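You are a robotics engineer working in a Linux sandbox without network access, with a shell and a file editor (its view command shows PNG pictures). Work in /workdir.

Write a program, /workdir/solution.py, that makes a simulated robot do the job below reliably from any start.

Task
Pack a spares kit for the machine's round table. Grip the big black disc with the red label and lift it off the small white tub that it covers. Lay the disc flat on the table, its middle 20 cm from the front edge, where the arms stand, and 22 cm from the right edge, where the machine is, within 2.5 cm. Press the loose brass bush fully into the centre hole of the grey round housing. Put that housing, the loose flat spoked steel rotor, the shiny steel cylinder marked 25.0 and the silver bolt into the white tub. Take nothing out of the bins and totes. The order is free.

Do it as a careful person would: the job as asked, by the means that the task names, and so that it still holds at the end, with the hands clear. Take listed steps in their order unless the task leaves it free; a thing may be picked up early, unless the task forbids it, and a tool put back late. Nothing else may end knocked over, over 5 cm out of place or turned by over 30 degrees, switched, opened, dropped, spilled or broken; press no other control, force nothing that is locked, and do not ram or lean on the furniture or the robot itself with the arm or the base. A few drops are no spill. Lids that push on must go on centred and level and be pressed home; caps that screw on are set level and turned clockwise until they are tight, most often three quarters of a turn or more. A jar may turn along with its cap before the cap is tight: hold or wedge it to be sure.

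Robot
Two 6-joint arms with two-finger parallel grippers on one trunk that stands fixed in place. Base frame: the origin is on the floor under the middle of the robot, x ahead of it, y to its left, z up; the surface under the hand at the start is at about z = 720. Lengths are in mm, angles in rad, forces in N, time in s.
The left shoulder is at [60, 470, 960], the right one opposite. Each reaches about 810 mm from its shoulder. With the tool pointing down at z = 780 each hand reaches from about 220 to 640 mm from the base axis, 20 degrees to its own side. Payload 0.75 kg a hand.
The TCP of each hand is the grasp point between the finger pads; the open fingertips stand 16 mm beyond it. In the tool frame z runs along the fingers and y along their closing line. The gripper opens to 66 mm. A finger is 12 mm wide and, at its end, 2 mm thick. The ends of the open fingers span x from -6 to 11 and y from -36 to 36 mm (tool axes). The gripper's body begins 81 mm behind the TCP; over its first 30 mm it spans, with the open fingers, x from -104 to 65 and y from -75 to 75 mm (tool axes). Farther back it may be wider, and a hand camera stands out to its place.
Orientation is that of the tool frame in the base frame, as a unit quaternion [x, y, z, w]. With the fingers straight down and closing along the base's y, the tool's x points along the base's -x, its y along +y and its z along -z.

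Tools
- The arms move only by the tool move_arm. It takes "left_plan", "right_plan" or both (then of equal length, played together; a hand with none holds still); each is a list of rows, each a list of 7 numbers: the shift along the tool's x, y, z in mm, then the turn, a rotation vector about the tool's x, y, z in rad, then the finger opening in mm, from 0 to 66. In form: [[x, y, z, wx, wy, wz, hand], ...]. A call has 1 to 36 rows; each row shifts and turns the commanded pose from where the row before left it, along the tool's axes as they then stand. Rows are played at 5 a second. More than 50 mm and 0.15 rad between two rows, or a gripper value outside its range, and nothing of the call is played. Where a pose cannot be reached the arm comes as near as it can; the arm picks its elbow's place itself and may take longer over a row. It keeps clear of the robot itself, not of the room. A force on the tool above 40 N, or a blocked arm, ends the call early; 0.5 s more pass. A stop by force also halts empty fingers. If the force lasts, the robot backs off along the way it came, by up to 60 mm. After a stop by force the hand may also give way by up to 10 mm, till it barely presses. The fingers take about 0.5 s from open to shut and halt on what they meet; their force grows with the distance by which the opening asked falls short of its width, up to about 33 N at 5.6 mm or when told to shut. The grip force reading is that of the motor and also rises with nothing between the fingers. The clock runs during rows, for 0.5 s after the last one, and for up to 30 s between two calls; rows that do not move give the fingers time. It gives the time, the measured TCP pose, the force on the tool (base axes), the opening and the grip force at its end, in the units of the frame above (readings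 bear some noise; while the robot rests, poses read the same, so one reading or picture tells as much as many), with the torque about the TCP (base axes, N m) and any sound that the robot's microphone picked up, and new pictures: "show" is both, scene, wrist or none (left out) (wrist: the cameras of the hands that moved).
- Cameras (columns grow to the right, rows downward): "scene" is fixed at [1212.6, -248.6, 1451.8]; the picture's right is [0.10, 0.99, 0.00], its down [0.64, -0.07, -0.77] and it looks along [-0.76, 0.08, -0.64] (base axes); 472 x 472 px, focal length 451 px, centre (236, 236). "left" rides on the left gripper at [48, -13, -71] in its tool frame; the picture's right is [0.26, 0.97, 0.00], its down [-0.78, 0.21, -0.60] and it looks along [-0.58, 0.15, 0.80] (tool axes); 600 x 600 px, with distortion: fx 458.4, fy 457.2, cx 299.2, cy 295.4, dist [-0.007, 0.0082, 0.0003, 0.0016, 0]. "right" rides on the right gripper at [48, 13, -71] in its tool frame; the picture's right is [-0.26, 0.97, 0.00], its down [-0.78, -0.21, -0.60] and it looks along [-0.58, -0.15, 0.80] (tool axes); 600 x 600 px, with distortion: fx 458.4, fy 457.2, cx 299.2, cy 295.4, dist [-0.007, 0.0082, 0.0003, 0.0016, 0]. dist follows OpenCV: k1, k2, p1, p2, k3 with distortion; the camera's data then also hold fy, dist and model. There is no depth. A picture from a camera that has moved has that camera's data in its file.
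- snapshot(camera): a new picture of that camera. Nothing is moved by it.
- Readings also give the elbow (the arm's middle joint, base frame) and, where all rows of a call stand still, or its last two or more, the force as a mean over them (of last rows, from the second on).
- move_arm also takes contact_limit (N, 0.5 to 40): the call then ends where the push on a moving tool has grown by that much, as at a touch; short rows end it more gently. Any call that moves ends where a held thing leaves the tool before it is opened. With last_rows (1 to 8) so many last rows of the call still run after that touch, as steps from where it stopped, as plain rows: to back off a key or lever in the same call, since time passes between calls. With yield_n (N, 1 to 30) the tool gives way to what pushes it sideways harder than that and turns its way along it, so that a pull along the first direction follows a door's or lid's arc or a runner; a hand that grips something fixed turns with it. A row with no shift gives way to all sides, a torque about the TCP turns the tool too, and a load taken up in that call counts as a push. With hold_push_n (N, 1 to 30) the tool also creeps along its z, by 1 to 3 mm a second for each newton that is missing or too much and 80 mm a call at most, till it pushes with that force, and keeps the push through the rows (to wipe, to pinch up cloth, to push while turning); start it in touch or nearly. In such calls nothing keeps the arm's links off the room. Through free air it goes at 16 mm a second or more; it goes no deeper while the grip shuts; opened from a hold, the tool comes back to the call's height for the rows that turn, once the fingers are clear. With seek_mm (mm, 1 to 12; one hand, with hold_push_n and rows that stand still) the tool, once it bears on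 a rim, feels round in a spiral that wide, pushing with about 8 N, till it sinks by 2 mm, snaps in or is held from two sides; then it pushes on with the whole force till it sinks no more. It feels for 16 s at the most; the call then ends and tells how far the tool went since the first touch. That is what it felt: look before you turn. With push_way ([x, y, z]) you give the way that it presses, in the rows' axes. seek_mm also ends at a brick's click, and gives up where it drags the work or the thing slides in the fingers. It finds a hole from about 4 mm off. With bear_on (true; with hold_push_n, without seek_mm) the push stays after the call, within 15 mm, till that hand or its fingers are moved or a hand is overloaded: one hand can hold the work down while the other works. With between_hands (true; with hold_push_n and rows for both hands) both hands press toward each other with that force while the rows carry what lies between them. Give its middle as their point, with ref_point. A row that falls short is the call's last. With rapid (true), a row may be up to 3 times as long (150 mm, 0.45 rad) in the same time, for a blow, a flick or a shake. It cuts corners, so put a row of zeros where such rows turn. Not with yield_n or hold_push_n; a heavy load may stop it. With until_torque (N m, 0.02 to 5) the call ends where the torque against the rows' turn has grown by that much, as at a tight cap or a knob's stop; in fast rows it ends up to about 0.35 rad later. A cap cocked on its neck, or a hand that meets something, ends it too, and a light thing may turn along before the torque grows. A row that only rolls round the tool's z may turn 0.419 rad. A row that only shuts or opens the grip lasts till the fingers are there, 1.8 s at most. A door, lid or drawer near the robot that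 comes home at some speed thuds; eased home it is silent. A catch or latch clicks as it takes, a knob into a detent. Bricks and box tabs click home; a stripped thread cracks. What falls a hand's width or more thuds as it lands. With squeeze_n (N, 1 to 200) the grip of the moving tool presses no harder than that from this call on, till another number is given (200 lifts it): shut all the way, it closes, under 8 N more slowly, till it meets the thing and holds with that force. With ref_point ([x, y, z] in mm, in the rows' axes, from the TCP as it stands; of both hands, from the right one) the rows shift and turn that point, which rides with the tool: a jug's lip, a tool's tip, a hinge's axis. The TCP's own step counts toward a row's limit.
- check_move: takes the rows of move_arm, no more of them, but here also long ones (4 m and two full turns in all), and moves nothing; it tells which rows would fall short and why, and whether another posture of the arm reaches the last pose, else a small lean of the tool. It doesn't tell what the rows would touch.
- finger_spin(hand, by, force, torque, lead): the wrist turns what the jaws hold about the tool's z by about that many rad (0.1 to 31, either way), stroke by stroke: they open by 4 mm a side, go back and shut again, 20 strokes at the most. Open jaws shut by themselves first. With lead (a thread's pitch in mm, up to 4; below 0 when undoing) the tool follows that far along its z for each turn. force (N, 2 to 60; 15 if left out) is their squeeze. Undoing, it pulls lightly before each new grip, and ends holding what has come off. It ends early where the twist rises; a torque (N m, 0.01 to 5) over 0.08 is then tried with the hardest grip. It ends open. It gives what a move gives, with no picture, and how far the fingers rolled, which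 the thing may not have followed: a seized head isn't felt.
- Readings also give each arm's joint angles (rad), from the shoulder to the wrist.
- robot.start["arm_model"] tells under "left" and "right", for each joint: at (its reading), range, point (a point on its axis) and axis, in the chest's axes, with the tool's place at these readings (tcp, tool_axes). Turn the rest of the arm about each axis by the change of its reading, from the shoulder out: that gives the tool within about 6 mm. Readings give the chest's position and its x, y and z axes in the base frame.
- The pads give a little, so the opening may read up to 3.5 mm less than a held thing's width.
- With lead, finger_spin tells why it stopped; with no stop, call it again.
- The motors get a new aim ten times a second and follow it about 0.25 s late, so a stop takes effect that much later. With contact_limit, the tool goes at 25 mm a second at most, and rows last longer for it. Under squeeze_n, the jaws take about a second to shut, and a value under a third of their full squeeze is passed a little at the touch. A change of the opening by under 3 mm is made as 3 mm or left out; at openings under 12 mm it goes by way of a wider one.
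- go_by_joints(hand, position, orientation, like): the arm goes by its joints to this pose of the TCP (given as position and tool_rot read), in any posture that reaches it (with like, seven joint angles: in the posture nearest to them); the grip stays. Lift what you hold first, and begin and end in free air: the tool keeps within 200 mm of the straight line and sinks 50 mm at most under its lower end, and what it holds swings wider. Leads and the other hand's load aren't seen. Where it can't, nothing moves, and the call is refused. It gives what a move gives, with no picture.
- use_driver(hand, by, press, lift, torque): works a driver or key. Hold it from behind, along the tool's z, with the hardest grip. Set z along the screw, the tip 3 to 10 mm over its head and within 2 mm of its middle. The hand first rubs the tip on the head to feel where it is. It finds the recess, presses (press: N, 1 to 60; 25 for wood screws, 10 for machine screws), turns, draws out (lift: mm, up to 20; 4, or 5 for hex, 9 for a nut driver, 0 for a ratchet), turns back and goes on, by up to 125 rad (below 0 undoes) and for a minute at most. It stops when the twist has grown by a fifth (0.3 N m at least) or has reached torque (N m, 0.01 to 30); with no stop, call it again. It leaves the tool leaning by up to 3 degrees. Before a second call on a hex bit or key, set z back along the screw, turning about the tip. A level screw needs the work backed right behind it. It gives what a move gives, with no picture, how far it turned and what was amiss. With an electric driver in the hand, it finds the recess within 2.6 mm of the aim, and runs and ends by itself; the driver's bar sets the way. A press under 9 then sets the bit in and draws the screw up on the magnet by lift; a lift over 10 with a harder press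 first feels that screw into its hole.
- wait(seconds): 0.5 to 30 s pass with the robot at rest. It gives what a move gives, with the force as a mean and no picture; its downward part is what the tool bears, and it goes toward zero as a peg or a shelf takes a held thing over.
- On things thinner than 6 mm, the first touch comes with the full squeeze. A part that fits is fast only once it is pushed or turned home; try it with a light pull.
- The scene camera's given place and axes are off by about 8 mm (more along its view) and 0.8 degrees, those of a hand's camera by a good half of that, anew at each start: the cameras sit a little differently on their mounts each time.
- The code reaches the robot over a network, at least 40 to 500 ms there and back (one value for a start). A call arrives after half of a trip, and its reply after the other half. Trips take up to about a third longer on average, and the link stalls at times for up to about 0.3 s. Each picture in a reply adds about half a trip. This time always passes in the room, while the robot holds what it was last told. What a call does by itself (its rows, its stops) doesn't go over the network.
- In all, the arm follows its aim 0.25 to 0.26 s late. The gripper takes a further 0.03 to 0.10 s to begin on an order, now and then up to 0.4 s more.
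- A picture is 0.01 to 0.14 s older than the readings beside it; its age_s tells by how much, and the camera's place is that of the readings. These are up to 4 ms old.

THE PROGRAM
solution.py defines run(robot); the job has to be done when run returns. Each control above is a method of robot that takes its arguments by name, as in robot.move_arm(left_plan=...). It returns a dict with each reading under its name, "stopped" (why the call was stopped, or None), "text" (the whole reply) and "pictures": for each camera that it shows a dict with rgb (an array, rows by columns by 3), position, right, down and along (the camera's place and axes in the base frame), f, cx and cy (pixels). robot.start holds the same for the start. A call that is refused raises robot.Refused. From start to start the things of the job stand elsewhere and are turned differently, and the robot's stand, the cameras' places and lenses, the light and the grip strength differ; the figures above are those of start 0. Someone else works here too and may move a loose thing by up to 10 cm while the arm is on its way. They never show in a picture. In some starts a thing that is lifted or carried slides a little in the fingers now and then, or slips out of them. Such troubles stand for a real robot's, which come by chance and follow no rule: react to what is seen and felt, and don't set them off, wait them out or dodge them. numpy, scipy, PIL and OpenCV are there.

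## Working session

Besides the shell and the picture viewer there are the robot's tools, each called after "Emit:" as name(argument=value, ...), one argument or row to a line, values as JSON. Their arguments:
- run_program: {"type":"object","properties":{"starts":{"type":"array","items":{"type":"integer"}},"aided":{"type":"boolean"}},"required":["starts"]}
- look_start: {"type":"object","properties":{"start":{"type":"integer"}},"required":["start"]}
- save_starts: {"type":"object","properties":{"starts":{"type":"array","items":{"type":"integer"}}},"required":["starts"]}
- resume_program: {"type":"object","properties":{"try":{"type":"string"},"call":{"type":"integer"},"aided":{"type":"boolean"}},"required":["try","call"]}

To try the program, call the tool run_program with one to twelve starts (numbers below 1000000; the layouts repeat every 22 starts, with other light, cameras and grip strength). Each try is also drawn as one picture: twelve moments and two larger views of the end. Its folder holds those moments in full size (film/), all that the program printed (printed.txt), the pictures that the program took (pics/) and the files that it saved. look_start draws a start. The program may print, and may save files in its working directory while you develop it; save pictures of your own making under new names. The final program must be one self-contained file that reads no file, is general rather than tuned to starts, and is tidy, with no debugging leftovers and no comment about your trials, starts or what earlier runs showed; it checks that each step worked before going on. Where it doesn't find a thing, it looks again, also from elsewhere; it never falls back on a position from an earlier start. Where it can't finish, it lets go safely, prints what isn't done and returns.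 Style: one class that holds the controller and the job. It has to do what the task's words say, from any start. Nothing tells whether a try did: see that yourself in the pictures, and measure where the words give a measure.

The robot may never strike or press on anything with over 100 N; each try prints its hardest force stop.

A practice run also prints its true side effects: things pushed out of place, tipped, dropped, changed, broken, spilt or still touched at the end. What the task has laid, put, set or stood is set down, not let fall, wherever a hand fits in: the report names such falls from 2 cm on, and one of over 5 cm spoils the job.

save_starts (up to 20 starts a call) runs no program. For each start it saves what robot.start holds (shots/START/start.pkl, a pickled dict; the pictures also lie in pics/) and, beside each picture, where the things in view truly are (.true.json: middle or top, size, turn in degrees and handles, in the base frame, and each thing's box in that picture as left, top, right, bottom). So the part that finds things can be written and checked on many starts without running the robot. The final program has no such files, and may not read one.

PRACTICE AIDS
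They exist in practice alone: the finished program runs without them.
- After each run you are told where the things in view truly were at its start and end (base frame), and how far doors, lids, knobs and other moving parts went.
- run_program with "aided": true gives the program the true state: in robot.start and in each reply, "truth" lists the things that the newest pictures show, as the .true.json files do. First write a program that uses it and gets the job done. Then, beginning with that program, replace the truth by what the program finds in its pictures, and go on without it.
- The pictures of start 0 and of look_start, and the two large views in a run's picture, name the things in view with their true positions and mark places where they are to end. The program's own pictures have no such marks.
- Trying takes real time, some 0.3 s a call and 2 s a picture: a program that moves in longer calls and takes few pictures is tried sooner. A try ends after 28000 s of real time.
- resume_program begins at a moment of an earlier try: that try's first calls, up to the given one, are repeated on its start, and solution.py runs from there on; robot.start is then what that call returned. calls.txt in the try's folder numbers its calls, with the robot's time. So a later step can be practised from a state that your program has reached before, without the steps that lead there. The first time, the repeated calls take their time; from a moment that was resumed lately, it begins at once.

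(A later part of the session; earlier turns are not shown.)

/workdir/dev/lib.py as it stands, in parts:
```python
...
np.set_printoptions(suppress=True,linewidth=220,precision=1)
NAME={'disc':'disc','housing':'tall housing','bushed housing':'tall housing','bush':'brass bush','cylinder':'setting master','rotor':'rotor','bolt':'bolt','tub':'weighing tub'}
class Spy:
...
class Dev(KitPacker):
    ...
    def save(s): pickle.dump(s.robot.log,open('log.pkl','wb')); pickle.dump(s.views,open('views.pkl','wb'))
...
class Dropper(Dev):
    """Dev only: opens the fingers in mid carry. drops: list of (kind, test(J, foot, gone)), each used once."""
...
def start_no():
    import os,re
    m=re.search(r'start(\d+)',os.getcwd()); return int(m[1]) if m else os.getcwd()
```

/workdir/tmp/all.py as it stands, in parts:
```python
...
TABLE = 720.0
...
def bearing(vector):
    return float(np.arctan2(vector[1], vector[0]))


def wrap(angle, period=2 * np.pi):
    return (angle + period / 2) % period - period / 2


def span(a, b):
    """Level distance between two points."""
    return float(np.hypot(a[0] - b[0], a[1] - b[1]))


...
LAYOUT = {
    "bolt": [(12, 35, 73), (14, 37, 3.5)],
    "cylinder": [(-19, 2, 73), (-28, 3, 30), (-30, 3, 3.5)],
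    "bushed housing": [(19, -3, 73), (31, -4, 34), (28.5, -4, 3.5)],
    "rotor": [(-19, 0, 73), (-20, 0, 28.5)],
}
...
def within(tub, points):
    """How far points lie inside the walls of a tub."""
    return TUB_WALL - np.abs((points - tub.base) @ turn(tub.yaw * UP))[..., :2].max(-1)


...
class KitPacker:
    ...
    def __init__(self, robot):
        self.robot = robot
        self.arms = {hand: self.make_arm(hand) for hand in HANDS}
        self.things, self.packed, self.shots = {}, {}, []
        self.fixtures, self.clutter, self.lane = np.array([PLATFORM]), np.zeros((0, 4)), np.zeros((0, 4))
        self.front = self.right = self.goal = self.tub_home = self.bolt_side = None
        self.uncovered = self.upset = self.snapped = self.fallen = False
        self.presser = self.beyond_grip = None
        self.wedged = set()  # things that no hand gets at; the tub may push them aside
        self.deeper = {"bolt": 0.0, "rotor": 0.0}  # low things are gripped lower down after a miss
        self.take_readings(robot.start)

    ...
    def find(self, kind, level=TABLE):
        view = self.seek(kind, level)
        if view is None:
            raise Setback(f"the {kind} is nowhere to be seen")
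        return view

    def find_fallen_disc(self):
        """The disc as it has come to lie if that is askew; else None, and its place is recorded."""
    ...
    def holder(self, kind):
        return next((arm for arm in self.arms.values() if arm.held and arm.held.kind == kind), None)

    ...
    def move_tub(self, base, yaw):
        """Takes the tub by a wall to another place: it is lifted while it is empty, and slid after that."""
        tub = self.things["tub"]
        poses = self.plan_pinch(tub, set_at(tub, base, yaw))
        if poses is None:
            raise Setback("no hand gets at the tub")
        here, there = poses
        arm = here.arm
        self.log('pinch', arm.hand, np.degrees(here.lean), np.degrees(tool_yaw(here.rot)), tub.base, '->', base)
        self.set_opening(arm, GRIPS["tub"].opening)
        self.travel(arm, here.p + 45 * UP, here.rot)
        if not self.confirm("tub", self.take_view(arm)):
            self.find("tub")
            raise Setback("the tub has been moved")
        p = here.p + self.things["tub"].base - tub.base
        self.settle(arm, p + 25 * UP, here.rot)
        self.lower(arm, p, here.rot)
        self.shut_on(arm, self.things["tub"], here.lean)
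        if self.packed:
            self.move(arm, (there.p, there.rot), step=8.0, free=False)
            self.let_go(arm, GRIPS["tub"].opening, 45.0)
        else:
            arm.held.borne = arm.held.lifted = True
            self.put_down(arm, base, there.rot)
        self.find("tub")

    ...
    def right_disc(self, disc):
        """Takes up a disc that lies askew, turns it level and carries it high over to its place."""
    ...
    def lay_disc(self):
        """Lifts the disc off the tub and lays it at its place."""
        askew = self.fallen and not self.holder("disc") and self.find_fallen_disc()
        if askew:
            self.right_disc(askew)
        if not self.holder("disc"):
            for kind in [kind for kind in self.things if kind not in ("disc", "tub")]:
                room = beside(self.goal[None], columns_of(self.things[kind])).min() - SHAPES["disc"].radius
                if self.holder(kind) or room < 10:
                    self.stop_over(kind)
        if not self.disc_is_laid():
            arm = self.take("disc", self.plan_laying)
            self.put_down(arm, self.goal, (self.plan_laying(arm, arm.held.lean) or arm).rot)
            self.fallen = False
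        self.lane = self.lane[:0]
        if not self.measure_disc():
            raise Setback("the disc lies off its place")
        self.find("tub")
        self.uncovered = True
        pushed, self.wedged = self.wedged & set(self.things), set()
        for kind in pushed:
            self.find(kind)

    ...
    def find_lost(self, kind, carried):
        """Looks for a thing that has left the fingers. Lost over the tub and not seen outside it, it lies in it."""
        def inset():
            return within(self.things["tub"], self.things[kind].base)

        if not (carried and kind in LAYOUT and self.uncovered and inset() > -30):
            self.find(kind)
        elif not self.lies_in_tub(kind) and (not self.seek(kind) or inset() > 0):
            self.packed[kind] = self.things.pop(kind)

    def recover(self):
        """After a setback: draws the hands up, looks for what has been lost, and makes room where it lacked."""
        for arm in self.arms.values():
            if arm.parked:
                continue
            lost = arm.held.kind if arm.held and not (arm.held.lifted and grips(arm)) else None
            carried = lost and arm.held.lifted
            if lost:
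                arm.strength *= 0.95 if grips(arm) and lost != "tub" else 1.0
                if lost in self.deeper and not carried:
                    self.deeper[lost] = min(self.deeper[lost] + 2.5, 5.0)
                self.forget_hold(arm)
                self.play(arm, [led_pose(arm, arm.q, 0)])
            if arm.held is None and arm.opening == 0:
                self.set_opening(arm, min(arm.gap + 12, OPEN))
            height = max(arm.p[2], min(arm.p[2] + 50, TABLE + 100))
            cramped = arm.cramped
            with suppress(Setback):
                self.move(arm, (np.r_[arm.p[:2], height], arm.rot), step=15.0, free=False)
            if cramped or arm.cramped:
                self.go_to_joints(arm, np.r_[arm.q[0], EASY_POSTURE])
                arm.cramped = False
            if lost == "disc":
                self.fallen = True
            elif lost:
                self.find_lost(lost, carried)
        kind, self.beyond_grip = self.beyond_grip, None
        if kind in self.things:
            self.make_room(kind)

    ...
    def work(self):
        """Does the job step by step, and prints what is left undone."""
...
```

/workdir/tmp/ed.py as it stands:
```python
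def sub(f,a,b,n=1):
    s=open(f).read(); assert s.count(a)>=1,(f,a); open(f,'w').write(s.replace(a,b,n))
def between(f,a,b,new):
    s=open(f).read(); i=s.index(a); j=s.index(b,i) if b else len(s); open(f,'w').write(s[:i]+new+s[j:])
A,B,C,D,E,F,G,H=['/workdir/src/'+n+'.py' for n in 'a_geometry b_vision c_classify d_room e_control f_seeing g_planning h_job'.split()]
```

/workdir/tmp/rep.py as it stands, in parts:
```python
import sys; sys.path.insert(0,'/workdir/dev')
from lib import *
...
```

Emit:
run_program(
  starts=[400,401,402,403,404,405,406,407,408,409],
  aided=true,
)

```text
start 400: the program ran to its end; ended at 260 s after 98 calls; force stops 0; side effects: none; picture: runs/047_start400/film.png
truly, at the start (base frame, mm): disc middle [521.0, -100.0, 773.0], turned -90.0 degrees; stores table top [420.0, -150.0, 720.0], turned -90.0 degrees; tall housing middle [331.0, -46.0, 735.0], turned 0.0 degrees; rotor middle [524.0, 228.0, 726.0], turned -132.0 degrees; weighing tub middle [521.0, -100.0, 750.0], turned -90.0 degrees; setting master middle [595.0, 80.0, 732.0], turned -111.0 degrees; bolt middle [290.0, -208.0, 729.0], turned 26.0 degrees; brass bush middle [411.0, 60.0, 726.0], turned -90.0 degrees; parts scale tare button middle [375.0, 325.0, 739.0], slid to -0.0 (shut 0.0, open 2.0)
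truly, at the end (base frame, mm): disc middle [417.0, -377.0, 748.0], turned -147.0 degrees; stores table top [420.0, -150.0, 720.0], turned -90.0 degrees; tall housing middle [331.0, -46.0, 735.0], turned 0.0 degrees; rotor middle [524.0, 228.0, 726.0], turned -132.0 degrees; weighing tub middle [520.0, -99.0, 750.0], turned -98.0 degrees; setting master middle [595.0, 80.0, 732.0], turned -111.0 degrees; bolt middle [290.0, -208.0, 729.0], turned 26.0 degrees; parts scale tare button middle [375.0, 325.0, 739.0], slid to -0.0 (shut 0.0, open 2.0); brass bush middle [411.0, 60.0, 726.0], turned -90.0 degrees; parts scale middle [461.0, 380.0, 729.0], turned -90.0 degrees; batch card middle [320.0, 640.0, 720.0], turned -90.0 degrees; ink pad middle [540.0, 590.0, 728.0], turned -90.0 degrees; rotor middle [818.0, -130.0, 730.0], turned -90.0 degrees; rotor middle [818.0, -190.0, 730.0], turned -65.0 degrees; bin middle [850.0, -190.0, 800.0], turned -90.0 degrees; rotor middle [818.0, -250.0, 730.0], turned -40.0 degrees
truly, parts that move: parts scale tare button slides from 0 (shut) to 2 (open) mm: -0 at the start, -0 to -0 on the way, -0 at the end
Setback: the held thing left the tool
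Setback: the right arm was stopped in row 6 (right hand): the held thing left the tool; the commanded pose is now the measured one

start 401: the program ran to its end; ended at 210 s after 78 calls; force stops 0; side effects: weigh tub was pushed out of place; disc was dropped, not set down; disc was let fall 7 cm into its place; picture: runs/047_start401/film.png
truly, at the start (base frame, mm): disc middle [490.0, -10.0, 773.0], turned -90.0 degrees; stores table top [470.0, -100.0, 720.0], turned -90.0 degrees; tall housing middle [294.0, 121.0, 735.0], turned -174.0 degrees; rotor middle [541.0, 247.0, 726.0], turned 75.0 degrees; weighing tub middle [490.0, -10.0, 750.0], turned -90.0 degrees; setting master middle [631.0, 170.0, 732.0], turned -74.0 degrees; bolt middle [337.0, 51.0, 729.0], turned -125.0 degrees; brass bush middle [380.0, 150.0, 726.0], turned -90.0 degrees; parts scale tare button middle [344.0, 415.0, 739.0], slid to -0.0 (shut 0.0, open 2.0)
truly, at the end (base frame, mm): disc middle [432.0, -86.0, 748.0], turned -107.0 degrees; stores table top [470.0, -100.0, 720.0], turned -90.0 degrees; tall housing middle [294.0, 121.0, 735.0], turned -174.0 degrees; rotor middle [541.0, 247.0, 726.0], turned 75.0 degrees; weighing tub middle [410.0, 113.0, 750.0], turned 21.0 degrees; setting master middle [631.0, 170.0, 732.0], turned -74.0 degrees; bolt middle [320.0, 56.0, 727.0], turned -78.0 degrees; parts scale tare button middle [344.0, 415.0, 739.0], slid to -0.0 (shut 0.0, open 2.0); parts scale middle [430.0, 470.0, 729.0], turned -90.0 degrees; brass bush middle [367.0, 181.0, 726.0], turned 107.0 degrees; batch card middle [370.0, 690.0, 720.0], turned -90.0 degrees; ink pad middle [590.0, 640.0, 728.0], turned -90.0 degrees
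truly, parts that move: parts scale tare button slides from 0 (shut) to 2 (open) mm: -0 at the start, -0 to -0 on the way, -0 at the end
Setback: the held thing left the tool
Setback: no hand gets at the disc
Setback: no hand gets at the disc
Setback: no hand gets at the disc
Setback: no hand gets at the disc
Setback: no hand gets at the disc
Setback: no hand gets at the disc
Setback: no hand gets at the disc
Setback: no hand gets at the disc

start 402: the program ran to its end; ended at 226 s after 84 calls; force stops 0; side effects: none; picture: runs/047_start402/film.png
truly, at the start (base frame, mm): disc middle [559.0, -50.0, 773.0], turned -90.0 degrees; stores table top [470.0, -100.0, 720.0], turned -90.0 degrees; tall housing middle [368.0, 76.0, 735.0], turned 104.0 degrees; rotor middle [426.0, 279.0, 726.0], turned -140.0 degrees; weighing tub middle [559.0, -50.0, 750.0], turned -90.0 degrees; setting master middle [524.0, 113.0, 732.0], turned 61.0 degrees; bolt middle [436.0, -28.0, 729.0], turned -54.0 degrees; brass bush middle [449.0, 110.0, 726.0], turned -90.0 degrees; parts scale tare button middle [413.0, 375.0, 739.0], slid to -0.0 (shut 0.0, open 2.0)
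truly, at the end (base frame, mm): disc middle [466.0, -326.0, 748.0], turned -146.0 degrees; tall housing middle [368.0, 76.0, 735.0], turned 104.0 degrees; rotor middle [426.0, 279.0, 726.0], turned -140.0 degrees; weighing tub middle [564.0, -48.0, 750.0], turned -96.0 degrees; setting master middle [524.0, 113.0, 732.0], turned 61.0 degrees; bolt middle [436.0, -28.0, 729.0], turned -54.0 degrees; parts scale tare button middle [413.0, 375.0, 739.0], slid to -0.0 (shut 0.0, open 2.0); brass bush middle [449.0, 110.0, 726.0], turned -90.0 degrees; parts scale middle [499.0, 430.0, 729.0], turned -90.0 degrees; batch card middle [370.0, 690.0, 720.0], turned -90.0 degrees; ink pad middle [590.0, 640.0, 728.0], turned -90.0 degrees
truly, parts that move: parts scale tare button slides from 0 (shut) to 2 (open) mm: -0 at the start, -0 to -0 on the way, -0 at the end
Setback: the held thing left the tool

start 403: the program ran to its end; ended at 203 s after 81 calls; force stops 0; side effects: none; picture: runs/047_start403/film.png
truly, at the start (base frame, mm): disc middle [490.0, -44.0, 773.0], turned -90.0 degrees; tall housing middle [327.0, -25.0, 735.0], turned 12.0 degrees; rotor middle [355.0, 205.0, 726.0], turned -132.0 degrees; weighing tub middle [490.0, -44.0, 750.0], turned -90.0 degrees; setting master middle [507.0, 190.0, 732.0], turned 157.0 degrees; bolt middle [325.0, -86.0, 729.0], turned 169.0 degrees; brass bush middle [380.0, 116.0, 726.0], turned -90.0 degrees; parts scale tare button middle [344.0, 381.0, 739.0], slid to -0.0 (shut 0.0, open 2.0)
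truly, at the end (base frame, mm): disc middle [470.0, -282.0, 748.0], turned -101.0 degrees; stores table top [470.0, -50.0, 720.0], turned -90.0 degrees; tall housing middle [327.0, -25.0, 735.0], turned 12.0 degrees; rotor middle [355.0, 205.0, 726.0], turned -132.0 degrees; weighing tub middle [490.0, -44.0, 750.0], turned -88.0 degrees; setting master middle [507.0, 190.0, 732.0], turned 157.0 degrees; bolt middle [325.0, -86.0, 729.0], turned 169.0 degrees; parts scale tare button middle [344.0, 381.0, 739.0], slid to -0.0 (shut 0.0, open 2.0); parts scale middle [430.0, 436.0, 729.0], turned -90.0 degrees; brass bush middle [380.0, 116.0, 726.0], turned -90.0 degrees; batch card middle [370.0, 740.0, 720.0], turned -90.0 degrees
truly, parts that move: parts scale tare button slides from 0 (shut) to 2 (open) mm: -0 at the start, -0 to -0 on the way, -0 at the end
Setback: the held thing left the tool

start 404: the program ran to its end; ended at 190 s after 68 calls; force stops 0; side effects: none; picture: runs/047_start404/film.png
truly, at the start (base frame, mm): disc middle [440.0, -90.0, 773.0], turned -90.0 degrees; tall housing middle [289.0, -19.0, 735.0], turned 138.0 degrees; rotor middle [348.0, 164.0, 726.0], turned 98.0 degrees; weighing tub middle [440.0, -90.0, 750.0], turned -90.0 degrees; setting master middle [469.0, 108.0, 732.0], turned 115.0 degrees; bolt middle [244.0, -104.0, 729.0], turned 123.0 degrees; brass bush middle [330.0, 70.0, 726.0], turned -90.0 degrees; parts scale tare button middle [294.0, 335.0, 739.0], slid to -0.0 (shut 0.0, open 2.0)
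truly, at the end (base frame, mm): disc middle [410.0, -285.0, 748.0], turned -122.0 degrees; stores table top [420.0, -50.0, 720.0], turned -90.0 degrees; tall housing middle [289.0, -19.0, 735.0], turned 138.0 degrees; rotor middle [348.0, 164.0, 726.0], turned 98.0 degrees; weighing tub middle [419.0, -77.0, 750.0], turned -89.0 degrees; setting master middle [469.0, 108.0, 732.0], turned 115.0 degrees; bolt middle [244.0, -104.0, 729.0], turned 123.0 degrees; parts scale tare button middle [294.0, 335.0, 739.0], slid to -0.0 (shut 0.0, open 2.0); parts scale middle [380.0, 390.0, 729.0], turned -90.0 degrees; brass bush middle [330.0, 70.0, 726.0], turned -90.0 degrees; ink pad middle [540.0, 690.0, 728.0], turned -90.0 degrees
truly, parts that move: parts scale tare button slides from 0 (shut) to 2 (open) mm: -0 at the start, -0 to -0 on the way, -0 at the end
Setback: the held thing left the tool

start 405: the program ran to its end; ended at 236 s after 98 calls; force stops 0; side effects: none; picture: runs/047_start405/film.png
truly, at the start (base frame, mm): disc middle [490.0, -209.0, 773.0], turned -90.0 degrees; tall housing middle [331.0, -49.0, 735.0], turned -86.0 degrees; rotor middle [441.0, 114.0, 726.0], turned 18.0 degrees; weighing tub middle [490.0, -209.0, 750.0], turned -90.0 degrees; setting master middle [560.0, 47.0, 732.0], turned -146.0 degrees; bolt middle [373.0, -202.0, 729.0], turned -17.0 degrees; brass bush middle [380.0, -49.0, 726.0], turned -90.0 degrees; parts scale tare button middle [344.0, 216.0, 739.0], slid to -0.0 (shut 0.0, open 2.0); parts scale middle [430.0, 271.0, 729.0], turned -90.0 degrees
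truly, at the end (base frame, mm): disc middle [471.0, -386.0, 748.0], turned -52.0 degrees; stores table top [470.0, -150.0, 720.0], turned -90.0 degrees; tall housing middle [331.0, -49.0, 735.0], turned -86.0 degrees; rotor middle [441.0, 114.0, 726.0], turned 18.0 degrees; weighing tub middle [491.0, -209.0, 750.0], turned -64.0 degrees; setting master middle [560.0, 47.0, 732.0], turned -146.0 degrees; bolt middle [373.0, -202.0, 729.0], turned -17.0 degrees; brass bush middle [380.0, -49.0, 726.0], turned -90.0 degrees; parts scale middle [430.0, 271.0, 729.0], turned -90.0 degrees; parts scale tare button middle [344.0, 216.0, 739.0], slid to -0.0 (shut 0.0, open 2.0); batch card middle [370.0, 640.0, 720.0], turned -90.0 degrees; ink pad middle [590.0, 590.0, 728.0], turned -90.0 degrees
truly, parts that move: parts scale tare button slides from 0 (shut) to 2 (open) mm: -0 at the start, -0 to -0 on the way, -0 at the end
Setback: the held thing left the tool

start 406: the program ran to its end; ended at 193 s after 78 calls; force stops 0; side effects: weigh tub was pushed out of place; disc was dropped, not set down; picture: runs/047_start406/film.png
truly, at the start (base frame, mm): disc middle [558.0, -50.0, 773.0], turned -90.0 degrees; stores table top [420.0, -100.0, 720.0], turned -90.0 degrees; tall housing middle [377.0, -24.0, 735.0], turned 167.0 degrees; rotor middle [477.0, 234.0, 726.0], turned 170.0 degrees; weighing tub middle [558.0, -50.0, 750.0], turned -90.0 degrees; setting master middle [512.0, 115.0, 732.0], turned -44.0 degrees; bolt middle [441.0, -112.0, 729.0], turned 85.0 degrees; brass bush middle [448.0, 110.0, 726.0], turned -90.0 degrees
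truly, at the end (base frame, mm): disc middle [507.0, -224.0, 748.0], turned -114.0 degrees; stores table top [420.0, -100.0, 720.0], turned -90.0 degrees; tall housing middle [377.0, -24.0, 735.0], turned 167.0 degrees; rotor middle [477.0, 234.0, 726.0], turned 170.0 degrees; weighing tub middle [646.0, -49.0, 750.0], turned -83.0 degrees; setting master middle [512.0, 115.0, 732.0], turned -44.0 degrees; bolt middle [441.0, -112.0, 729.0], turned 85.0 degrees; parts scale tare button middle [412.0, 375.0, 739.0], slid to -0.0 (shut 0.0, open 2.0); parts scale middle [498.0, 430.0, 729.0], turned -90.0 degrees; ink pad middle [540.0, 640.0, 728.0], turned -90.0 degrees; brass bush middle [448.0, 110.0, 726.0], turned -90.0 degrees
truly, parts that move: parts scale tare button slides from 0 (shut) to 2 (open) mm: -0 at the start, -0 to -0 on the way, -0 at the end
Setback: the held thing left the tool
Setback: no hand gets at the disc
Setback: no hand gets at the disc
Setback: no hand gets at the disc
Setback: no hand gets at the disc
Setback: no hand gets at the disc
Setback: no hand gets at the disc
Setback: no hand gets at the disc
Setback: no hand gets at the disc

start 407: the program ran to its end; ended at 207 s after 81 calls; force stops 0; side effects: weigh tub was pushed out of place; picture: runs/047_start407/film.png
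truly, at the start (base frame, mm): disc middle [490.0, -127.0, 773.0], turned -90.0 degrees; tall housing middle [355.0, -24.0, 735.0], turned -179.0 degrees; rotor middle [357.0, 189.0, 726.0], turned 91.0 degrees; weighing tub middle [490.0, -127.0, 750.0], turned -90.0 degrees; setting master middle [500.0, 200.0, 732.0], turned -89.0 degrees; bolt middle [350.0, -171.0, 729.0], turned 166.0 degrees; brass bush middle [380.0, 33.0, 726.0], turned -90.0 degrees; parts scale tare button middle [344.0, 298.0, 739.0], slid to -0.0 (shut 0.0, open 2.0); parts scale middle [430.0, 353.0, 729.0], turned -90.0 degrees
truly, at the end (base frame, mm): disc middle [472.0, -333.0, 748.0], turned -141.0 degrees; stores table top [470.0, -100.0, 720.0], turned -90.0 degrees; tall housing middle [355.0, -24.0, 735.0], turned -179.0 degrees; rotor middle [357.0, 189.0, 726.0], turned 91.0 degrees; weighing tub middle [491.0, -125.0, 750.0], turned -44.0 degrees; setting master middle [500.0, 200.0, 732.0], turned -89.0 degrees; bolt middle [350.0, -171.0, 729.0], turned 166.0 degrees; parts scale tare button middle [344.0, 298.0, 739.0], slid to -0.0 (shut 0.0, open 2.0); brass bush middle [380.0, 33.0, 726.0], turned -90.0 degrees; parts scale middle [430.0, 353.0, 729.0], turned -90.0 degrees; batch card middle [370.0, 690.0, 720.0], turned -90.0 degrees; ink pad middle [590.0, 640.0, 728.0], turned -90.0 degrees
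truly, parts that move: parts scale tare button slides from 0 (shut) to 2 (open) mm: -0 at the start, -0 to -0 on the way, -0 at the end
Setback: the held thing left the tool

start 408: the program ran to its end; ended at 257 s after 95 calls; force stops 0; side effects: none; picture: runs/047_start408/film.png
truly, at the start (base frame, mm): disc middle [497.0, 0.0, 773.0], turned -90.0 degrees; tall housing middle [341.0, 95.0, 735.0], turned -174.0 degrees; rotor middle [394.0, 282.0, 726.0], turned 105.0 degrees; weighing tub middle [497.0, 0.0, 750.0], turned -90.0 degrees; setting master middle [456.0, 152.0, 732.0], turned -1.0 degrees; bolt middle [393.0, -125.0, 729.0], turned 36.0 degrees; brass bush middle [387.0, 160.0, 726.0], turned -90.0 degrees
truly, at the end (base frame, mm): disc middle [522.0, -278.0, 748.0], turned -89.0 degrees; stores table top [520.0, -50.0, 720.0], turned -90.0 degrees; tall housing middle [341.0, 95.0, 735.0], turned -174.0 degrees; rotor middle [394.0, 282.0, 726.0], turned 105.0 degrees; weighing tub middle [498.0, -2.0, 750.0], turned -85.0 degrees; setting master middle [456.0, 152.0, 732.0], turned -1.0 degrees; bolt middle [364.0, -234.0, 728.0], turned 17.0 degrees; brass bush middle [387.0, 160.0, 726.0], turned -90.0 degrees; parts scale tare button middle [351.0, 425.0, 739.0], slid to -0.0 (shut 0.0, open 2.0)
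truly, parts that move: parts scale tare button slides from 0 (shut) to 2 (open) mm: -0 at the start, -0 to -0 on the way, -0 at the end
Setback: the held thing left the tool

start 409: the program ran to its end; ended at 191 s after 80 calls; force stops 0; side effects: none; picture: runs/047_start409/film.png
truly, at the start (base frame, mm): disc middle [540.0, -146.0, 773.0], turned -90.0 degrees; tall housing middle [491.0, -12.0, 735.0], turned 90.0 degrees; rotor middle [583.0, 143.0, 726.0], turned -102.0 degrees; weighing tub middle [540.0, -146.0, 750.0], turned -90.0 degrees; setting master middle [547.0, 62.0, 732.0], turned 171.0 degrees; bolt middle [399.0, -317.0, 729.0], turned -79.0 degrees; brass bush middle [430.0, 14.0, 726.0], turned -90.0 degrees; parts scale tare button middle [394.0, 279.0, 739.0], slid to -0.0 (shut 0.0, open 2.0); parts scale middle [480.0, 334.0, 729.0], turned -90.0 degrees
truly, at the end (base frame, mm): disc middle [520.0, -334.0, 748.0], turned -108.0 degrees; stores table top [520.0, -100.0, 720.0], turned -90.0 degrees; tall housing middle [491.0, -12.0, 735.0], turned 90.0 degrees; rotor middle [583.0, 143.0, 726.0], turned -102.0 degrees; weighing tub middle [544.0, -147.0, 750.0], turned -90.0 degrees; setting master middle [547.0, 62.0, 732.0], turned 171.0 degrees; bolt middle [399.0, -317.0, 729.0], turned -79.0 degrees; brass bush middle [430.0, 14.0, 726.0], turned -90.0 degrees; parts scale tare button middle [394.0, 279.0, 739.0], slid to -0.0 (shut 0.0, open 2.0); parts scale middle [480.0, 334.0, 729.0], turned -90.0 degrees; batch card middle [420.0, 690.0, 720.0], turned -90.0 degrees
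truly, parts that move: parts scale tare button slides from 0 (shut) to 2 (open) mm: -0 at the start, -0 to -0 on the way, -0 at the end
Setback: the held thing left the tool
```

```bash
cd /workdir; for d in runs/047_*; do echo "== $d"; sed -n '/DROP/,$p' $d/out.txt | grep "DROP\|see disc\|righting\|close\|SETBACK\|make room\|see tub\|pinch" | cut -c1-150 | sed 's/; the comm.*//; s/yaw -*0 fit/f/' | head -n 7; done
```

```text
== runs/047_start400
[33] DROP disc [ 471.1 -145.   803.6]
[37] SETBACK the held thing left the tool
[43]   see disc [ 460.9 -151.8  750.9] f 0.93 view 1.00 truth ([470.0, -143.0, 782.0], 719.0, -91.0, 24)
[43] righting right 0.0 69.98 [23.7 -0.9  0. ] [0. 0. 0.] []
[46] close [ 0.4 -0.   0.6] [-0.3 -0.2  0. ] 0.88 0.66
[53] SETBACK the right arm was stopped in row 6 (right hand): the held thing left the tool
[59]   see disc [ 453.9 -143.8  750.6] f 0.94 view 0.96 truth ([464.0, -135.0, 782.0], 713.0, -90.0, 24)
== runs/047_start401
[33] DROP disc [ 450.6 -103.1  802.3]
[37] SETBACK the held thing left the tool
[43]   see disc [436.5 -93.6 720.3] f 0.92 view 1.00 truth ([432.0, -86.0, 748.0], 720.0, -107.0, 0)
[43] SETBACK no hand gets at the disc
[46]   see disc [436.7 -93.6 720.1] f 0.99 view 0.94 truth ([432.0, -86.0, 748.0], 720.0, -107.0, 0)
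[46] make room disc {'housing': np.float64(225.5027078722412), 'bush': np.float64(231.89838669843496), 'cylinder': np.float64(300.2624115367775), 'rot
[48]   see disc [437.7 -92.9 720.5] f 0.96 view 1.00 truth ([432.0, -86.0, 748.0], 720.0, -107.0, 0)
== runs/047_start402
[33] DROP disc [ 523.1 -182.8  804.4]
[37] SETBACK the held thing left the tool
[43]   see disc [ 528.7 -145.9  753.2] f 0.95 view 0.89 truth ([521.0, -134.0, 782.0], 715.0, -100.0, 24)
[43] righting right 5.0 66.62 [24.2 -0.2  0. ] [-24.7 -17.1   0. ] []
[46] close [ 0.5 -0.6  1.5] [-0.9 -0.3  0. ] 0.76 0.62
[63]   see disc [ 471.7 -331.   721.1] f 1.00 view 0.94 truth ([466.0, -326.0, 748.0], 720.0, -146.0, 0)
[65]   see disc [ 472.9 -332.2  721.1] f 1.00 view 0.32 truth ([466.0, -326.0, 748.0], 720.0, -146.0, 0)
== runs/047_start403
[34] DROP disc [ 462.7 -147.9  802.5]
[38] SETBACK the held thing left the tool
[44]   see disc [ 460.9 -141.1  751.5] f 0.90 view 0.91 truth ([458.0, -135.0, 782.0], 712.0, -103.0, 24)
[44] righting right 0.0 26.11 [24.4  2.1  0. ] [0. 0. 0.] []
[47] close [-0.8 -0.4  1.5] [-0.6 -0.8  0. ] 0.85 0.62
[62]   see disc [ 471.7 -281.4  720.1] f 1.00 view 0.99 truth ([470.0, -282.0, 748.0], 720.0, -101.0, 0)
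[64]   see disc [ 472.2 -282.4  720.6] f 1.00 view 0.34 truth ([470.0, -282.0, 748.0], 720.0, -101.0, 0)
== runs/047_start404
[34] DROP disc [ 433.1 -160.1  801.1]
[38] SETBACK the held thing left the tool
[44]   see disc [ 435.  -141.   753.4] f 0.95 view 0.90 truth ([422.0, -134.0, 782.0], 717.0, -94.0, 24)
[44] righting right 0.0 58.67 [23.8  1.1  0. ] [0. 0. 0.] []
[47] close [-0.3  2.3 -0.9] [0.3 0.5 0. ] 0.87 0.66
[64]   see disc [ 423.  -285.5  720.6] f 1.00 view 0.89 truth ([410.0, -285.0, 748.0], 720.0, -122.0, 0)
[66]   see disc [ 420.3 -285.9  719.2] f 1.00 view 0.44 truth ([410.0, -285.0, 748.0], 720.0, -122.0, 0)
== runs/047_start405
[32] DROP disc [ 477.7 -282.9  799.3]
[36] SETBACK the held thing left the tool
[42]   see disc [ 472.3 -281.2  749. ] f 0.93 view 0.92 truth ([480.0, -279.0, 778.0], 713.0, -99.0, 21)
[42] righting right 0.0 26.6 [19.4 -8.7  0. ] [0. 0. 0.] []
[45] close [ 1.   0.7 -0.2] [-0.2 -0.1  0. ] 0.81 0.6
[60]   see disc [ 467.3 -383.4  719.9] f 1.00 view 0.92 truth ([471.0, -386.0, 748.0], 720.0, -52.0, 0)
[62]   see disc [ 467.7 -382.3  719.9] f 1.00 view 0.20 truth ([471.0, -386.0, 748.0], 720.0, -52.0, 0)
== runs/047_start406
[33] DROP disc [ 485.5 -235.7  795.7]
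[37] SETBACK the held thing left the tool
[43]   see disc [ 505.  -224.3  720.3] f 0.93 view 1.00 truth ([507.0, -224.0, 748.0], 720.0, -114.0, 0)
[43] SETBACK no hand gets at the disc
[46]   see disc [ 505.  -224.6  720.6] f 1.00 view 0.87 truth ([507.0, -224.0, 748.0], 720.0, -114.0, 0)
[46] make room disc {'housing': np.float64(215.48594433966355), 'bush': np.float64(329.17951715097524), 'cylinder': np.float64(315.15503057916067), 'r
[48]   see disc [ 505.3 -224.1  720.5] f 0.93 view 1.00 truth ([507.0, -224.0, 748.0], 720.0, -114.0, 0)
== runs/047_start407
[33] DROP disc [ 475.8 -244.2  795.7]
[37] SETBACK the held thing left the tool
[43]   see disc [ 481.9 -239.6  720.5] f 0.90 view 1.00 truth ([477.0, -236.0, 748.0], 720.0, -100.0, 0)
[46]   see disc [ 481.7 -239.   719.9] f 1.00 view 0.42 truth ([477.0, -236.0, 748.0], 720.0, -100.0, 0)
[60]   see disc [ 475.7 -338.1  719.5] f 1.00 view 0.93 truth ([472.0, -333.0, 748.0], 720.0, -141.0, 0)
[62]   see disc [ 477.3 -337.   719.8] f 1.00 view 0.30 truth ([472.0, -333.0, 748.0], 720.0, -141.0, 0)
[64]   see tub [505.9 -16.1 720.4] yaw 46 fit 0.81 view 0.81 truth ([496.0, -11.0, 750.0], 720.0, -44.0, 0)
== runs/047_start408
[48] DROP disc [ 482.4 -187.4  801.9]
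[52] SETBACK the held thing left the tool
[58]   see disc [ 430.9 -151.2  720.7] f 0.86 view 0.92 truth ([438.0, -147.0, 748.0], 720.0, -26.0, 0)
[61]   see disc [ 430.6 -151.4  721.1] f 0.95 view 0.40 truth ([438.0, -147.0, 748.0], 720.0, -26.0, 0)
[75]   see disc [ 514.4 -281.2  720.6] f 0.97 view 0.94 truth ([522.0, -278.0, 748.0], 720.0, -89.0, 0)
[77]   see disc [ 513.6 -281.6  720. ] f 1.00 view 0.21 truth ([522.0, -278.0, 748.0], 720.0, -89.0, 0)
[79]   see tub [437.9  28.8 718.5] yaw 5 fit 0.99 view 0.95 truth ([444.0, 31.0, 750.0], 720.0, -85.0, 0)
== runs/047_start409
[33] DROP disc [ 519.2 -303.3  797.7]
[37] SETBACK the held thing left the tool
[43]   see disc [ 518.5 -290.8  720.7] f 0.89 view 1.00 truth ([516.0, -287.0, 748.0], 720.0, -103.0, 0)
[46]   see disc [ 518.7 -290.9  719. ] f 0.99 view 0.45 truth ([516.0, -287.0, 748.0], 720.0, -103.0, 0)
[61]   see disc [ 521.5 -337.8  720.3] f 1.00 view 0.92 truth ([520.0, -334.0, 748.0], 720.0, -108.0, 0)
[63]   see disc [ 520.9 -334.6  720.1] f 1.00 view 0.14 truth ([520.0, -334.0, 748.0], 720.0, -108.0, 0)
[65]   see tub [ 508.7 -134.9  719.2] f 0.95 view 0.97 truth ([505.0, -133.0, 750.0], 720.0, -90.0, 0)
```

```bash
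cd /workdir/tmp; python3 - <<'E'
from ed import *
sub(H,'''        askew = self.fallen and not self.holder("disc") and self.find_fallen_disc()
        if askew:
            self.right_disc(askew)
''','''        if self.fallen and not self.holder("disc"):
            askew = self.find_fallen_disc()
            if askew:
                self.right_disc(askew)
            elif self.things["disc"].level == TABLE:
                self.find("tub")
''')
sub(H,'''        self.find("tub")
        self.uncovered = True
''','''        self.find("tub")
        self.tub_yaw = self.things["tub"].yaw if self.tub_yaw is None else self.tub_yaw
        self.uncovered = True
''')
sub(H,'''            tub = self.things["tub"]
            if span(tub.base, self.tub_home) < 25:
                return
            self.move_tub(self.tub_home, tub.yaw)
''','''            tub = self.things["tub"]
            turned = wrap(tub.yaw - self.tub_yaw, np.pi / 2)
            if span(tub.base, self.tub_home) < 25 and abs(turned) < 0.3:
                return
            self.move_tub(self.tub_home, tub.yaw - turned)
''')
sub(H,'''            if lost == "disc":
                self.fallen = True
            elif lost:
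                self.find_lost(lost, carried)
''','''            if lost:
                self.find_lost(lost, carried)
''')
sub(H,'''        if not (carried and kind in LAYOUT and self.uncovered and inset() > -30):
            self.find(kind)
''','''        if kind == "disc":
            self.fallen = True
            if carried and self.tub_yaw is None:  # it may have spun the unseen tub, which is then set square
                self.tub_yaw = bearing(self.front.normal)
        elif not (carried and kind in LAYOUT and self.uncovered and inset() > -30):
            self.find(kind)
''')
sub(E,"self.front = self.right = self.goal = self.tub_home = self.bolt_side = None","self.front = self.right = self.goal = self.tub_home = self.tub_yaw = self.bolt_side = None")
E
cd /workdir; cat > solution.py <<'E'
import sys; sys.path.insert(0,'/workdir/dev')
import lib
from lib import *
def run(robot):
    n=start_no(); J=Dropper(robot)
    try:
        if n<410:
            off=[12,25,35,45,55,70,85,100,115,130][n%10]
            J.drops=[('disc',lambda J,foot,gone: span(foot,J.things['tub'].base)>off)]
        else:
            kind={410:'bolt',411:'cylinder',412:'bushed housing',413:'rotor',414:'bolt'}[n]; lim={410:20,411:15,412:15,413:10,414:-5}[n]
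            J.drops=[(kind,lambda J,foot,gone: J.uncovered and within(J.things['tub'],foot)>lim)]
        J.work()
    finally: J.save()
E
```

```text
(no output)
```

Emit:
run_program(
  starts=[401,406,407,410,411,412,413,414],
  aided=true,
)

```text
start 401: the program ran to its end; ended at 716 s after 262 calls; force stops 0; side effects: none; picture: runs/048_start401/film.png
truly, at the start (base frame, mm): disc middle [490.0, -10.0, 773.0], turned -90.0 degrees; stores table top [470.0, -100.0, 720.0], turned -90.0 degrees; tall housing middle [294.0, 121.0, 735.0], turned -174.0 degrees; rotor middle [541.0, 247.0, 726.0], turned 75.0 degrees; weighing tub middle [490.0, -10.0, 750.0], turned -90.0 degrees; setting master middle [631.0, 170.0, 732.0], turned -74.0 degrees; bolt middle [337.0, 51.0, 729.0], turned -125.0 degrees; brass bush middle [380.0, 150.0, 726.0], turned -90.0 degrees; parts scale tare button middle [344.0, 415.0, 739.0], slid to -0.0 (shut 0.0, open 2.0)
truly, at the end (base frame, mm): disc middle [468.0, -328.0, 748.0], turned -154.0 degrees; tall housing middle [510.0, -13.0, 739.0], turned 74.0 degrees; rotor middle [468.0, -10.0, 755.0], turned -49.0 degrees; weighing tub middle [486.0, -11.0, 750.0], turned -88.0 degrees; setting master middle [463.0, -7.0, 736.0], turned 134.0 degrees; parts scale tare button middle [344.0, 415.0, 739.0], slid to -0.0 (shut 0.0, open 2.0); parts scale middle [430.0, 470.0, 729.0], turned -90.0 degrees
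truly, parts that move: parts scale tare button slides from 0 (shut) to 2 (open) mm: -0 at the start, -0 to -0 on the way, -0 at the end
Setback: the held thing left the tool
The kit is packed.

start 406: the program ran to its end; ended at 620 s after 252 calls; force stops 0; side effects: none; picture: runs/048_start406/film.png
truly, at the start (base frame, mm): disc middle [558.0, -50.0, 773.0], turned -90.0 degrees; stores table top [420.0, -100.0, 720.0], turned -90.0 degrees; tall housing middle [377.0, -24.0, 735.0], turned 167.0 degrees; rotor middle [477.0, 234.0, 726.0], turned 170.0 degrees; weighing tub middle [558.0, -50.0, 750.0], turned -90.0 degrees; setting master middle [512.0, 115.0, 732.0], turned -44.0 degrees; bolt middle [441.0, -112.0, 729.0], turned 85.0 degrees; brass bush middle [448.0, 110.0, 726.0], turned -90.0 degrees
truly, at the end (base frame, mm): disc middle [414.0, -331.0, 748.0], turned -112.0 degrees; stores table top [420.0, -100.0, 720.0], turned -90.0 degrees; tall housing middle [585.0, -54.0, 739.0], turned 112.0 degrees; rotor middle [545.0, -50.0, 755.0], turned 74.0 degrees; weighing tub middle [561.0, -52.0, 750.0], turned -90.0 degrees; setting master middle [537.0, -50.0, 736.0], turned -130.0 degrees; bolt middle [579.0, -22.0, 731.0], turned -2.0 degrees; parts scale tare button middle [412.0, 375.0, 739.0], slid to -0.0 (shut 0.0, open 2.0); parts scale middle [498.0, 430.0, 729.0], turned -90.0 degrees
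truly, parts that move: parts scale tare button slides from 0 (shut) to 2 (open) mm: -0 at the start, -0 to -0 on the way, -0 at the end
Setback: the held thing left the tool
The kit is packed.

start 407: the program ran to its end; ended at 582 s after 253 calls; force stops 0; side effects: none; picture: runs/048_start407/film.png
truly, at the start (base frame, mm): disc middle [490.0, -127.0, 773.0], turned -90.0 degrees; tall housing middle [355.0, -24.0, 735.0], turned -179.0 degrees; rotor middle [357.0, 189.0, 726.0], turned 91.0 degrees; weighing tub middle [490.0, -127.0, 750.0], turned -90.0 degrees; setting master middle [500.0, 200.0, 732.0], turned -89.0 degrees; bolt middle [350.0, -171.0, 729.0], turned 166.0 degrees; brass bush middle [380.0, 33.0, 726.0], turned -90.0 degrees; parts scale tare button middle [344.0, 298.0, 739.0], slid to -0.0 (shut 0.0, open 2.0); parts scale middle [430.0, 353.0, 729.0], turned -90.0 degrees
truly, at the end (base frame, mm): disc middle [471.0, -332.0, 748.0], turned -115.0 degrees; stores table top [470.0, -100.0, 720.0], turned -90.0 degrees; tall housing middle [482.0, -101.0, 739.0], turned -144.0 degrees; rotor middle [486.0, -142.0, 755.0], turned 108.0 degrees; weighing tub middle [485.0, -124.0, 750.0], turned -88.0 degrees; setting master middle [489.0, -148.0, 736.0], turned -121.0 degrees; parts scale middle [430.0, 353.0, 729.0], turned -90.0 degrees; batch card middle [370.0, 690.0, 720.0], turned -90.0 degrees; brass bush middle [482.0, -101.0, 747.0], turned -41.0 degrees; ink pad middle [590.0, 640.0, 728.0], turned -90.0 degrees
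truly, parts that move: parts scale tare button slides from 0 (shut) to 2 (open) mm: -0 at the start, -0 to -0 on the way, -0 at the end
Setback: the held thing left the tool
The kit is packed.

start 410: the program ran to its end; ended at 603 s after 258 calls; force stops 0; side effects: bolt was dropped, not set down; bolt was let fall 6 cm into its place; picture: runs/048_start410/film.png
truly, at the start (base frame, mm): disc middle [494.0, 0.0, 773.0], turned -90.0 degrees; stores table top [320.0, -50.0, 720.0], turned -90.0 degrees; tall housing middle [272.0, 138.0, 735.0], turned -44.0 degrees; rotor middle [354.0, 278.0, 726.0], turned 41.0 degrees; weighing tub middle [494.0, 0.0, 750.0], turned -90.0 degrees; setting master middle [483.0, 218.0, 732.0], turned -142.0 degrees; bolt middle [273.0, 0.0, 729.0], turned 126.0 degrees; brass bush middle [384.0, 160.0, 726.0], turned -90.0 degrees; parts scale tare button middle [348.0, 425.0, 739.0], slid to -0.0 (shut 0.0, open 2.0); parts scale middle [434.0, 480.0, 729.0], turned -90.0 degrees
truly, at the end (base frame, mm): disc middle [334.0, -286.0, 748.0], turned -148.0 degrees; stores table top [320.0, -50.0, 720.0], turned -90.0 degrees; tall housing middle [496.0, 22.0, 739.0], turned -78.0 degrees; rotor middle [494.0, -20.0, 758.0], turned 150.0 degrees; weighing tub middle [495.0, -2.0, 750.0], turned -92.0 degrees; setting master middle [499.0, -25.0, 736.0], turned -150.0 degrees; bolt middle [458.0, -12.0, 731.0], turned 84.0 degrees; parts scale tare button middle [348.0, 425.0, 739.0], slid to -0.0 (shut 0.0, open 2.0); parts scale middle [434.0, 480.0, 729.0], turned -90.0 degrees
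truly, parts that move: parts scale tare button slides from 0 (shut) to 2 (open) mm: -0 at the start, -0 to -0 on the way, -0 at the end
Setback: the held thing left the tool
Setback: the left arm was stopped in row 7 (left hand): the held thing left the tool; the commanded pose is now the measured one
Setback: the right arm was stopped in row 24 (right hand): the held thing left the tool; the commanded pose is now the measured one
The kit is packed.

start 411: the program ran to its end; ended at 635 s after 239 calls; force stops 0; side effects: none; picture: runs/048_start411/film.png
truly, at the start (base frame, mm): disc middle [521.0, -50.0, 773.0], turned -90.0 degrees; stores table top [370.0, -100.0, 720.0], turned -90.0 degrees; tall housing middle [294.0, 66.0, 735.0], turned -10.0 degrees; rotor middle [390.0, 250.0, 726.0], turned -50.0 degrees; weighing tub middle [521.0, -50.0, 750.0], turned -90.0 degrees; setting master middle [543.0, 226.0, 732.0], turned -140.0 degrees; bolt middle [362.0, -172.0, 729.0], turned -120.0 degrees; brass bush middle [411.0, 110.0, 726.0], turned -90.0 degrees; parts scale tare button middle [375.0, 375.0, 739.0], slid to -0.0 (shut 0.0, open 2.0); parts scale middle [461.0, 430.0, 729.0], turned -90.0 degrees
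truly, at the end (base frame, mm): disc middle [366.0, -335.0, 748.0], turned -155.0 degrees; stores table top [370.0, -100.0, 720.0], turned -90.0 degrees; tall housing middle [543.0, -49.0, 739.0], turned -75.0 degrees; rotor middle [501.0, -16.0, 750.0], turned -150.0 degrees; weighing tub middle [519.0, -50.0, 750.0], turned -90.0 degrees; setting master middle [492.0, -47.0, 748.0], turned 91.0 degrees; parts scale tare button middle [375.0, 375.0, 739.0], slid to -0.0 (shut 0.0, open 2.0); parts scale middle [461.0, 430.0, 729.0], turned -90.0 degrees
truly, parts that move: parts scale tare button slides from 0 (shut) to 2 (open) mm: -0 at the start, -0 to -0 on the way, -0 at the end
Setback: the held thing left the tool
The kit is packed.

start 412: the program ran to its end; ended at 614 s after 245 calls; force stops 0; side effects: none; picture: runs/048_start412/film.png
truly, at the start (base frame, mm): disc middle [478.0, -50.0, 773.0], turned -90.0 degrees; tall housing middle [348.0, 28.0, 735.0], turned 3.0 degrees; rotor middle [400.0, 282.0, 726.0], turned -13.0 degrees; weighing tub middle [478.0, -50.0, 750.0], turned -90.0 degrees; setting master middle [537.0, 151.0, 732.0], turned -132.0 degrees; bolt middle [336.0, -190.0, 729.0], turned -88.0 degrees; brass bush middle [368.0, 110.0, 726.0], turned -90.0 degrees; parts scale tare button middle [332.0, 375.0, 739.0], slid to -0.0 (shut 0.0, open 2.0); parts scale middle [418.0, 430.0, 729.0], turned -90.0 degrees
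truly, at the end (base frame, mm): disc middle [519.0, -330.0, 748.0], turned -119.0 degrees; stores table top [520.0, -100.0, 720.0], turned -90.0 degrees; tall housing middle [497.0, -60.0, 742.0], turned -90.0 degrees; rotor middle [453.0, -45.0, 757.0], turned -126.0 degrees; weighing tub middle [476.0, -52.0, 750.0], turned -91.0 degrees; setting master middle [453.0, -48.0, 736.0], turned 173.0 degrees; bolt middle [487.0, -15.0, 733.0], turned -178.0 degrees; parts scale middle [418.0, 430.0, 729.0], turned -90.0 degrees
truly, parts that move: parts scale tare button slides from 0 (shut) to 2 (open) mm: -0 at the start, -0 to -0 on the way, -0 at the end
Setback: the held thing left the tool
The kit is packed.

start 413: the program ran to its end; ended at 630 s after 252 calls; force stops 0; side effects: rotor was let fall 5 cm into its place; picture: runs/048_start413/film.png
truly, at the start (base frame, mm): disc middle [521.0, 0.0, 773.0], turned -90.0 degrees; stores table top [320.0, -50.0, 720.0], turned -90.0 degrees; tall housing middle [260.0, 100.0, 735.0], turned 147.0 degrees; rotor middle [402.0, 344.0, 726.0], turned 144.0 degrees; weighing tub middle [521.0, 0.0, 750.0], turned -90.0 degrees; setting master middle [489.0, 295.0, 732.0], turned -71.0 degrees; bolt middle [269.0, 3.0, 729.0], turned -136.0 degrees; parts scale tare button middle [375.0, 425.0, 739.0], slid to -0.0 (shut 0.0, open 2.0); brass bush middle [411.0, 160.0, 726.0], turned -90.0 degrees; parts scale middle [461.0, 480.0, 729.0], turned -90.0 degrees; machine cleaner bottle trigger middle [800.0, 439.0, 900.0], turned to -0.0 degrees (shut 0.0, open 20.0); brass bush middle [745.0, 175.0, 743.0], turned -40.0 degrees; tote middle [785.0, 175.0, 815.0], turned -90.0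 degrees
truly, at the end (base frame, mm): disc middle [321.0, -281.0, 748.0], turned -55.0 degrees; stores table top [320.0, -50.0, 720.0], turned -90.0 degrees; tall housing middle [516.0, 20.0, 739.0], turned 85.0 degrees; rotor middle [498.0, -25.0, 755.0], turned -145.0 degrees; weighing tub middle [520.0, -4.0, 750.0], turned -91.0 degrees; setting master middle [520.0, -27.0, 736.0], turned -83.0 degrees; parts scale tare button middle [375.0, 425.0, 739.0], slid to -0.0 (shut 0.0, open 2.0); parts scale middle [461.0, 480.0, 729.0], turned -90.0 degrees
truly, parts that move: parts scale tare button slides from 0 (shut) to 2 (open) mm: -0 at the start, -0 to -0 on the way, -0 at the end; machine cleaner bottle trigger turns from 0 (shut) to 20 (open) degrees: -0 at the start, -0 to -0 on the way, -0 at the end
Setback: the held thing left the tool
The kit is packed.

start 414: the program ran to its end; ended at 590 s after 232 calls; force stops 0; side effects: none; picture: runs/048_start414/film.png
truly, at the start (base frame, mm): disc middle [440.0, -74.0, 773.0], turned -90.0 degrees; tall housing middle [271.0, 45.0, 735.0], turned 178.0 degrees; rotor middle [277.0, 163.0, 726.0], turned -58.0 degrees; weighing tub middle [440.0, -74.0, 750.0], turned -90.0 degrees; setting master middle [606.0, 95.0, 732.0], turned 27.0 degrees; bolt middle [243.0, -250.0, 729.0], turned -151.0 degrees; brass bush middle [330.0, 86.0, 726.0], turned -90.0 degrees; parts scale tare button middle [294.0, 351.0, 739.0], slid to -0.0 (shut 0.0, open 2.0); parts scale middle [380.0, 406.0, 729.0], turned -90.0 degrees
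truly, at the end (base frame, mm): disc middle [421.0, -277.0, 748.0], turned -108.0 degrees; stores table top [420.0, -50.0, 720.0], turned -90.0 degrees; tall housing middle [434.0, -65.0, 739.0], turned -96.0 degrees; rotor middle [442.0, -106.0, 758.0], turned -49.0 degrees; weighing tub middle [437.0, -88.0, 750.0], turned -84.0 degrees; setting master middle [442.0, -111.0, 736.0], turned 122.0 degrees; parts scale tare button middle [294.0, 351.0, 739.0], slid to -0.0 (shut 0.0, open 2.0); parts scale middle [380.0, 406.0, 729.0], turned -90.0 degrees
truly, parts that move: parts scale tare button slides from 0 (shut) to 2 (open) mm: -0 at the start, -0 to -0 on the way, -0 at the end
Setback: the held thing left the tool
Setback: no hand gets at the bolt
The kit is packed.
```

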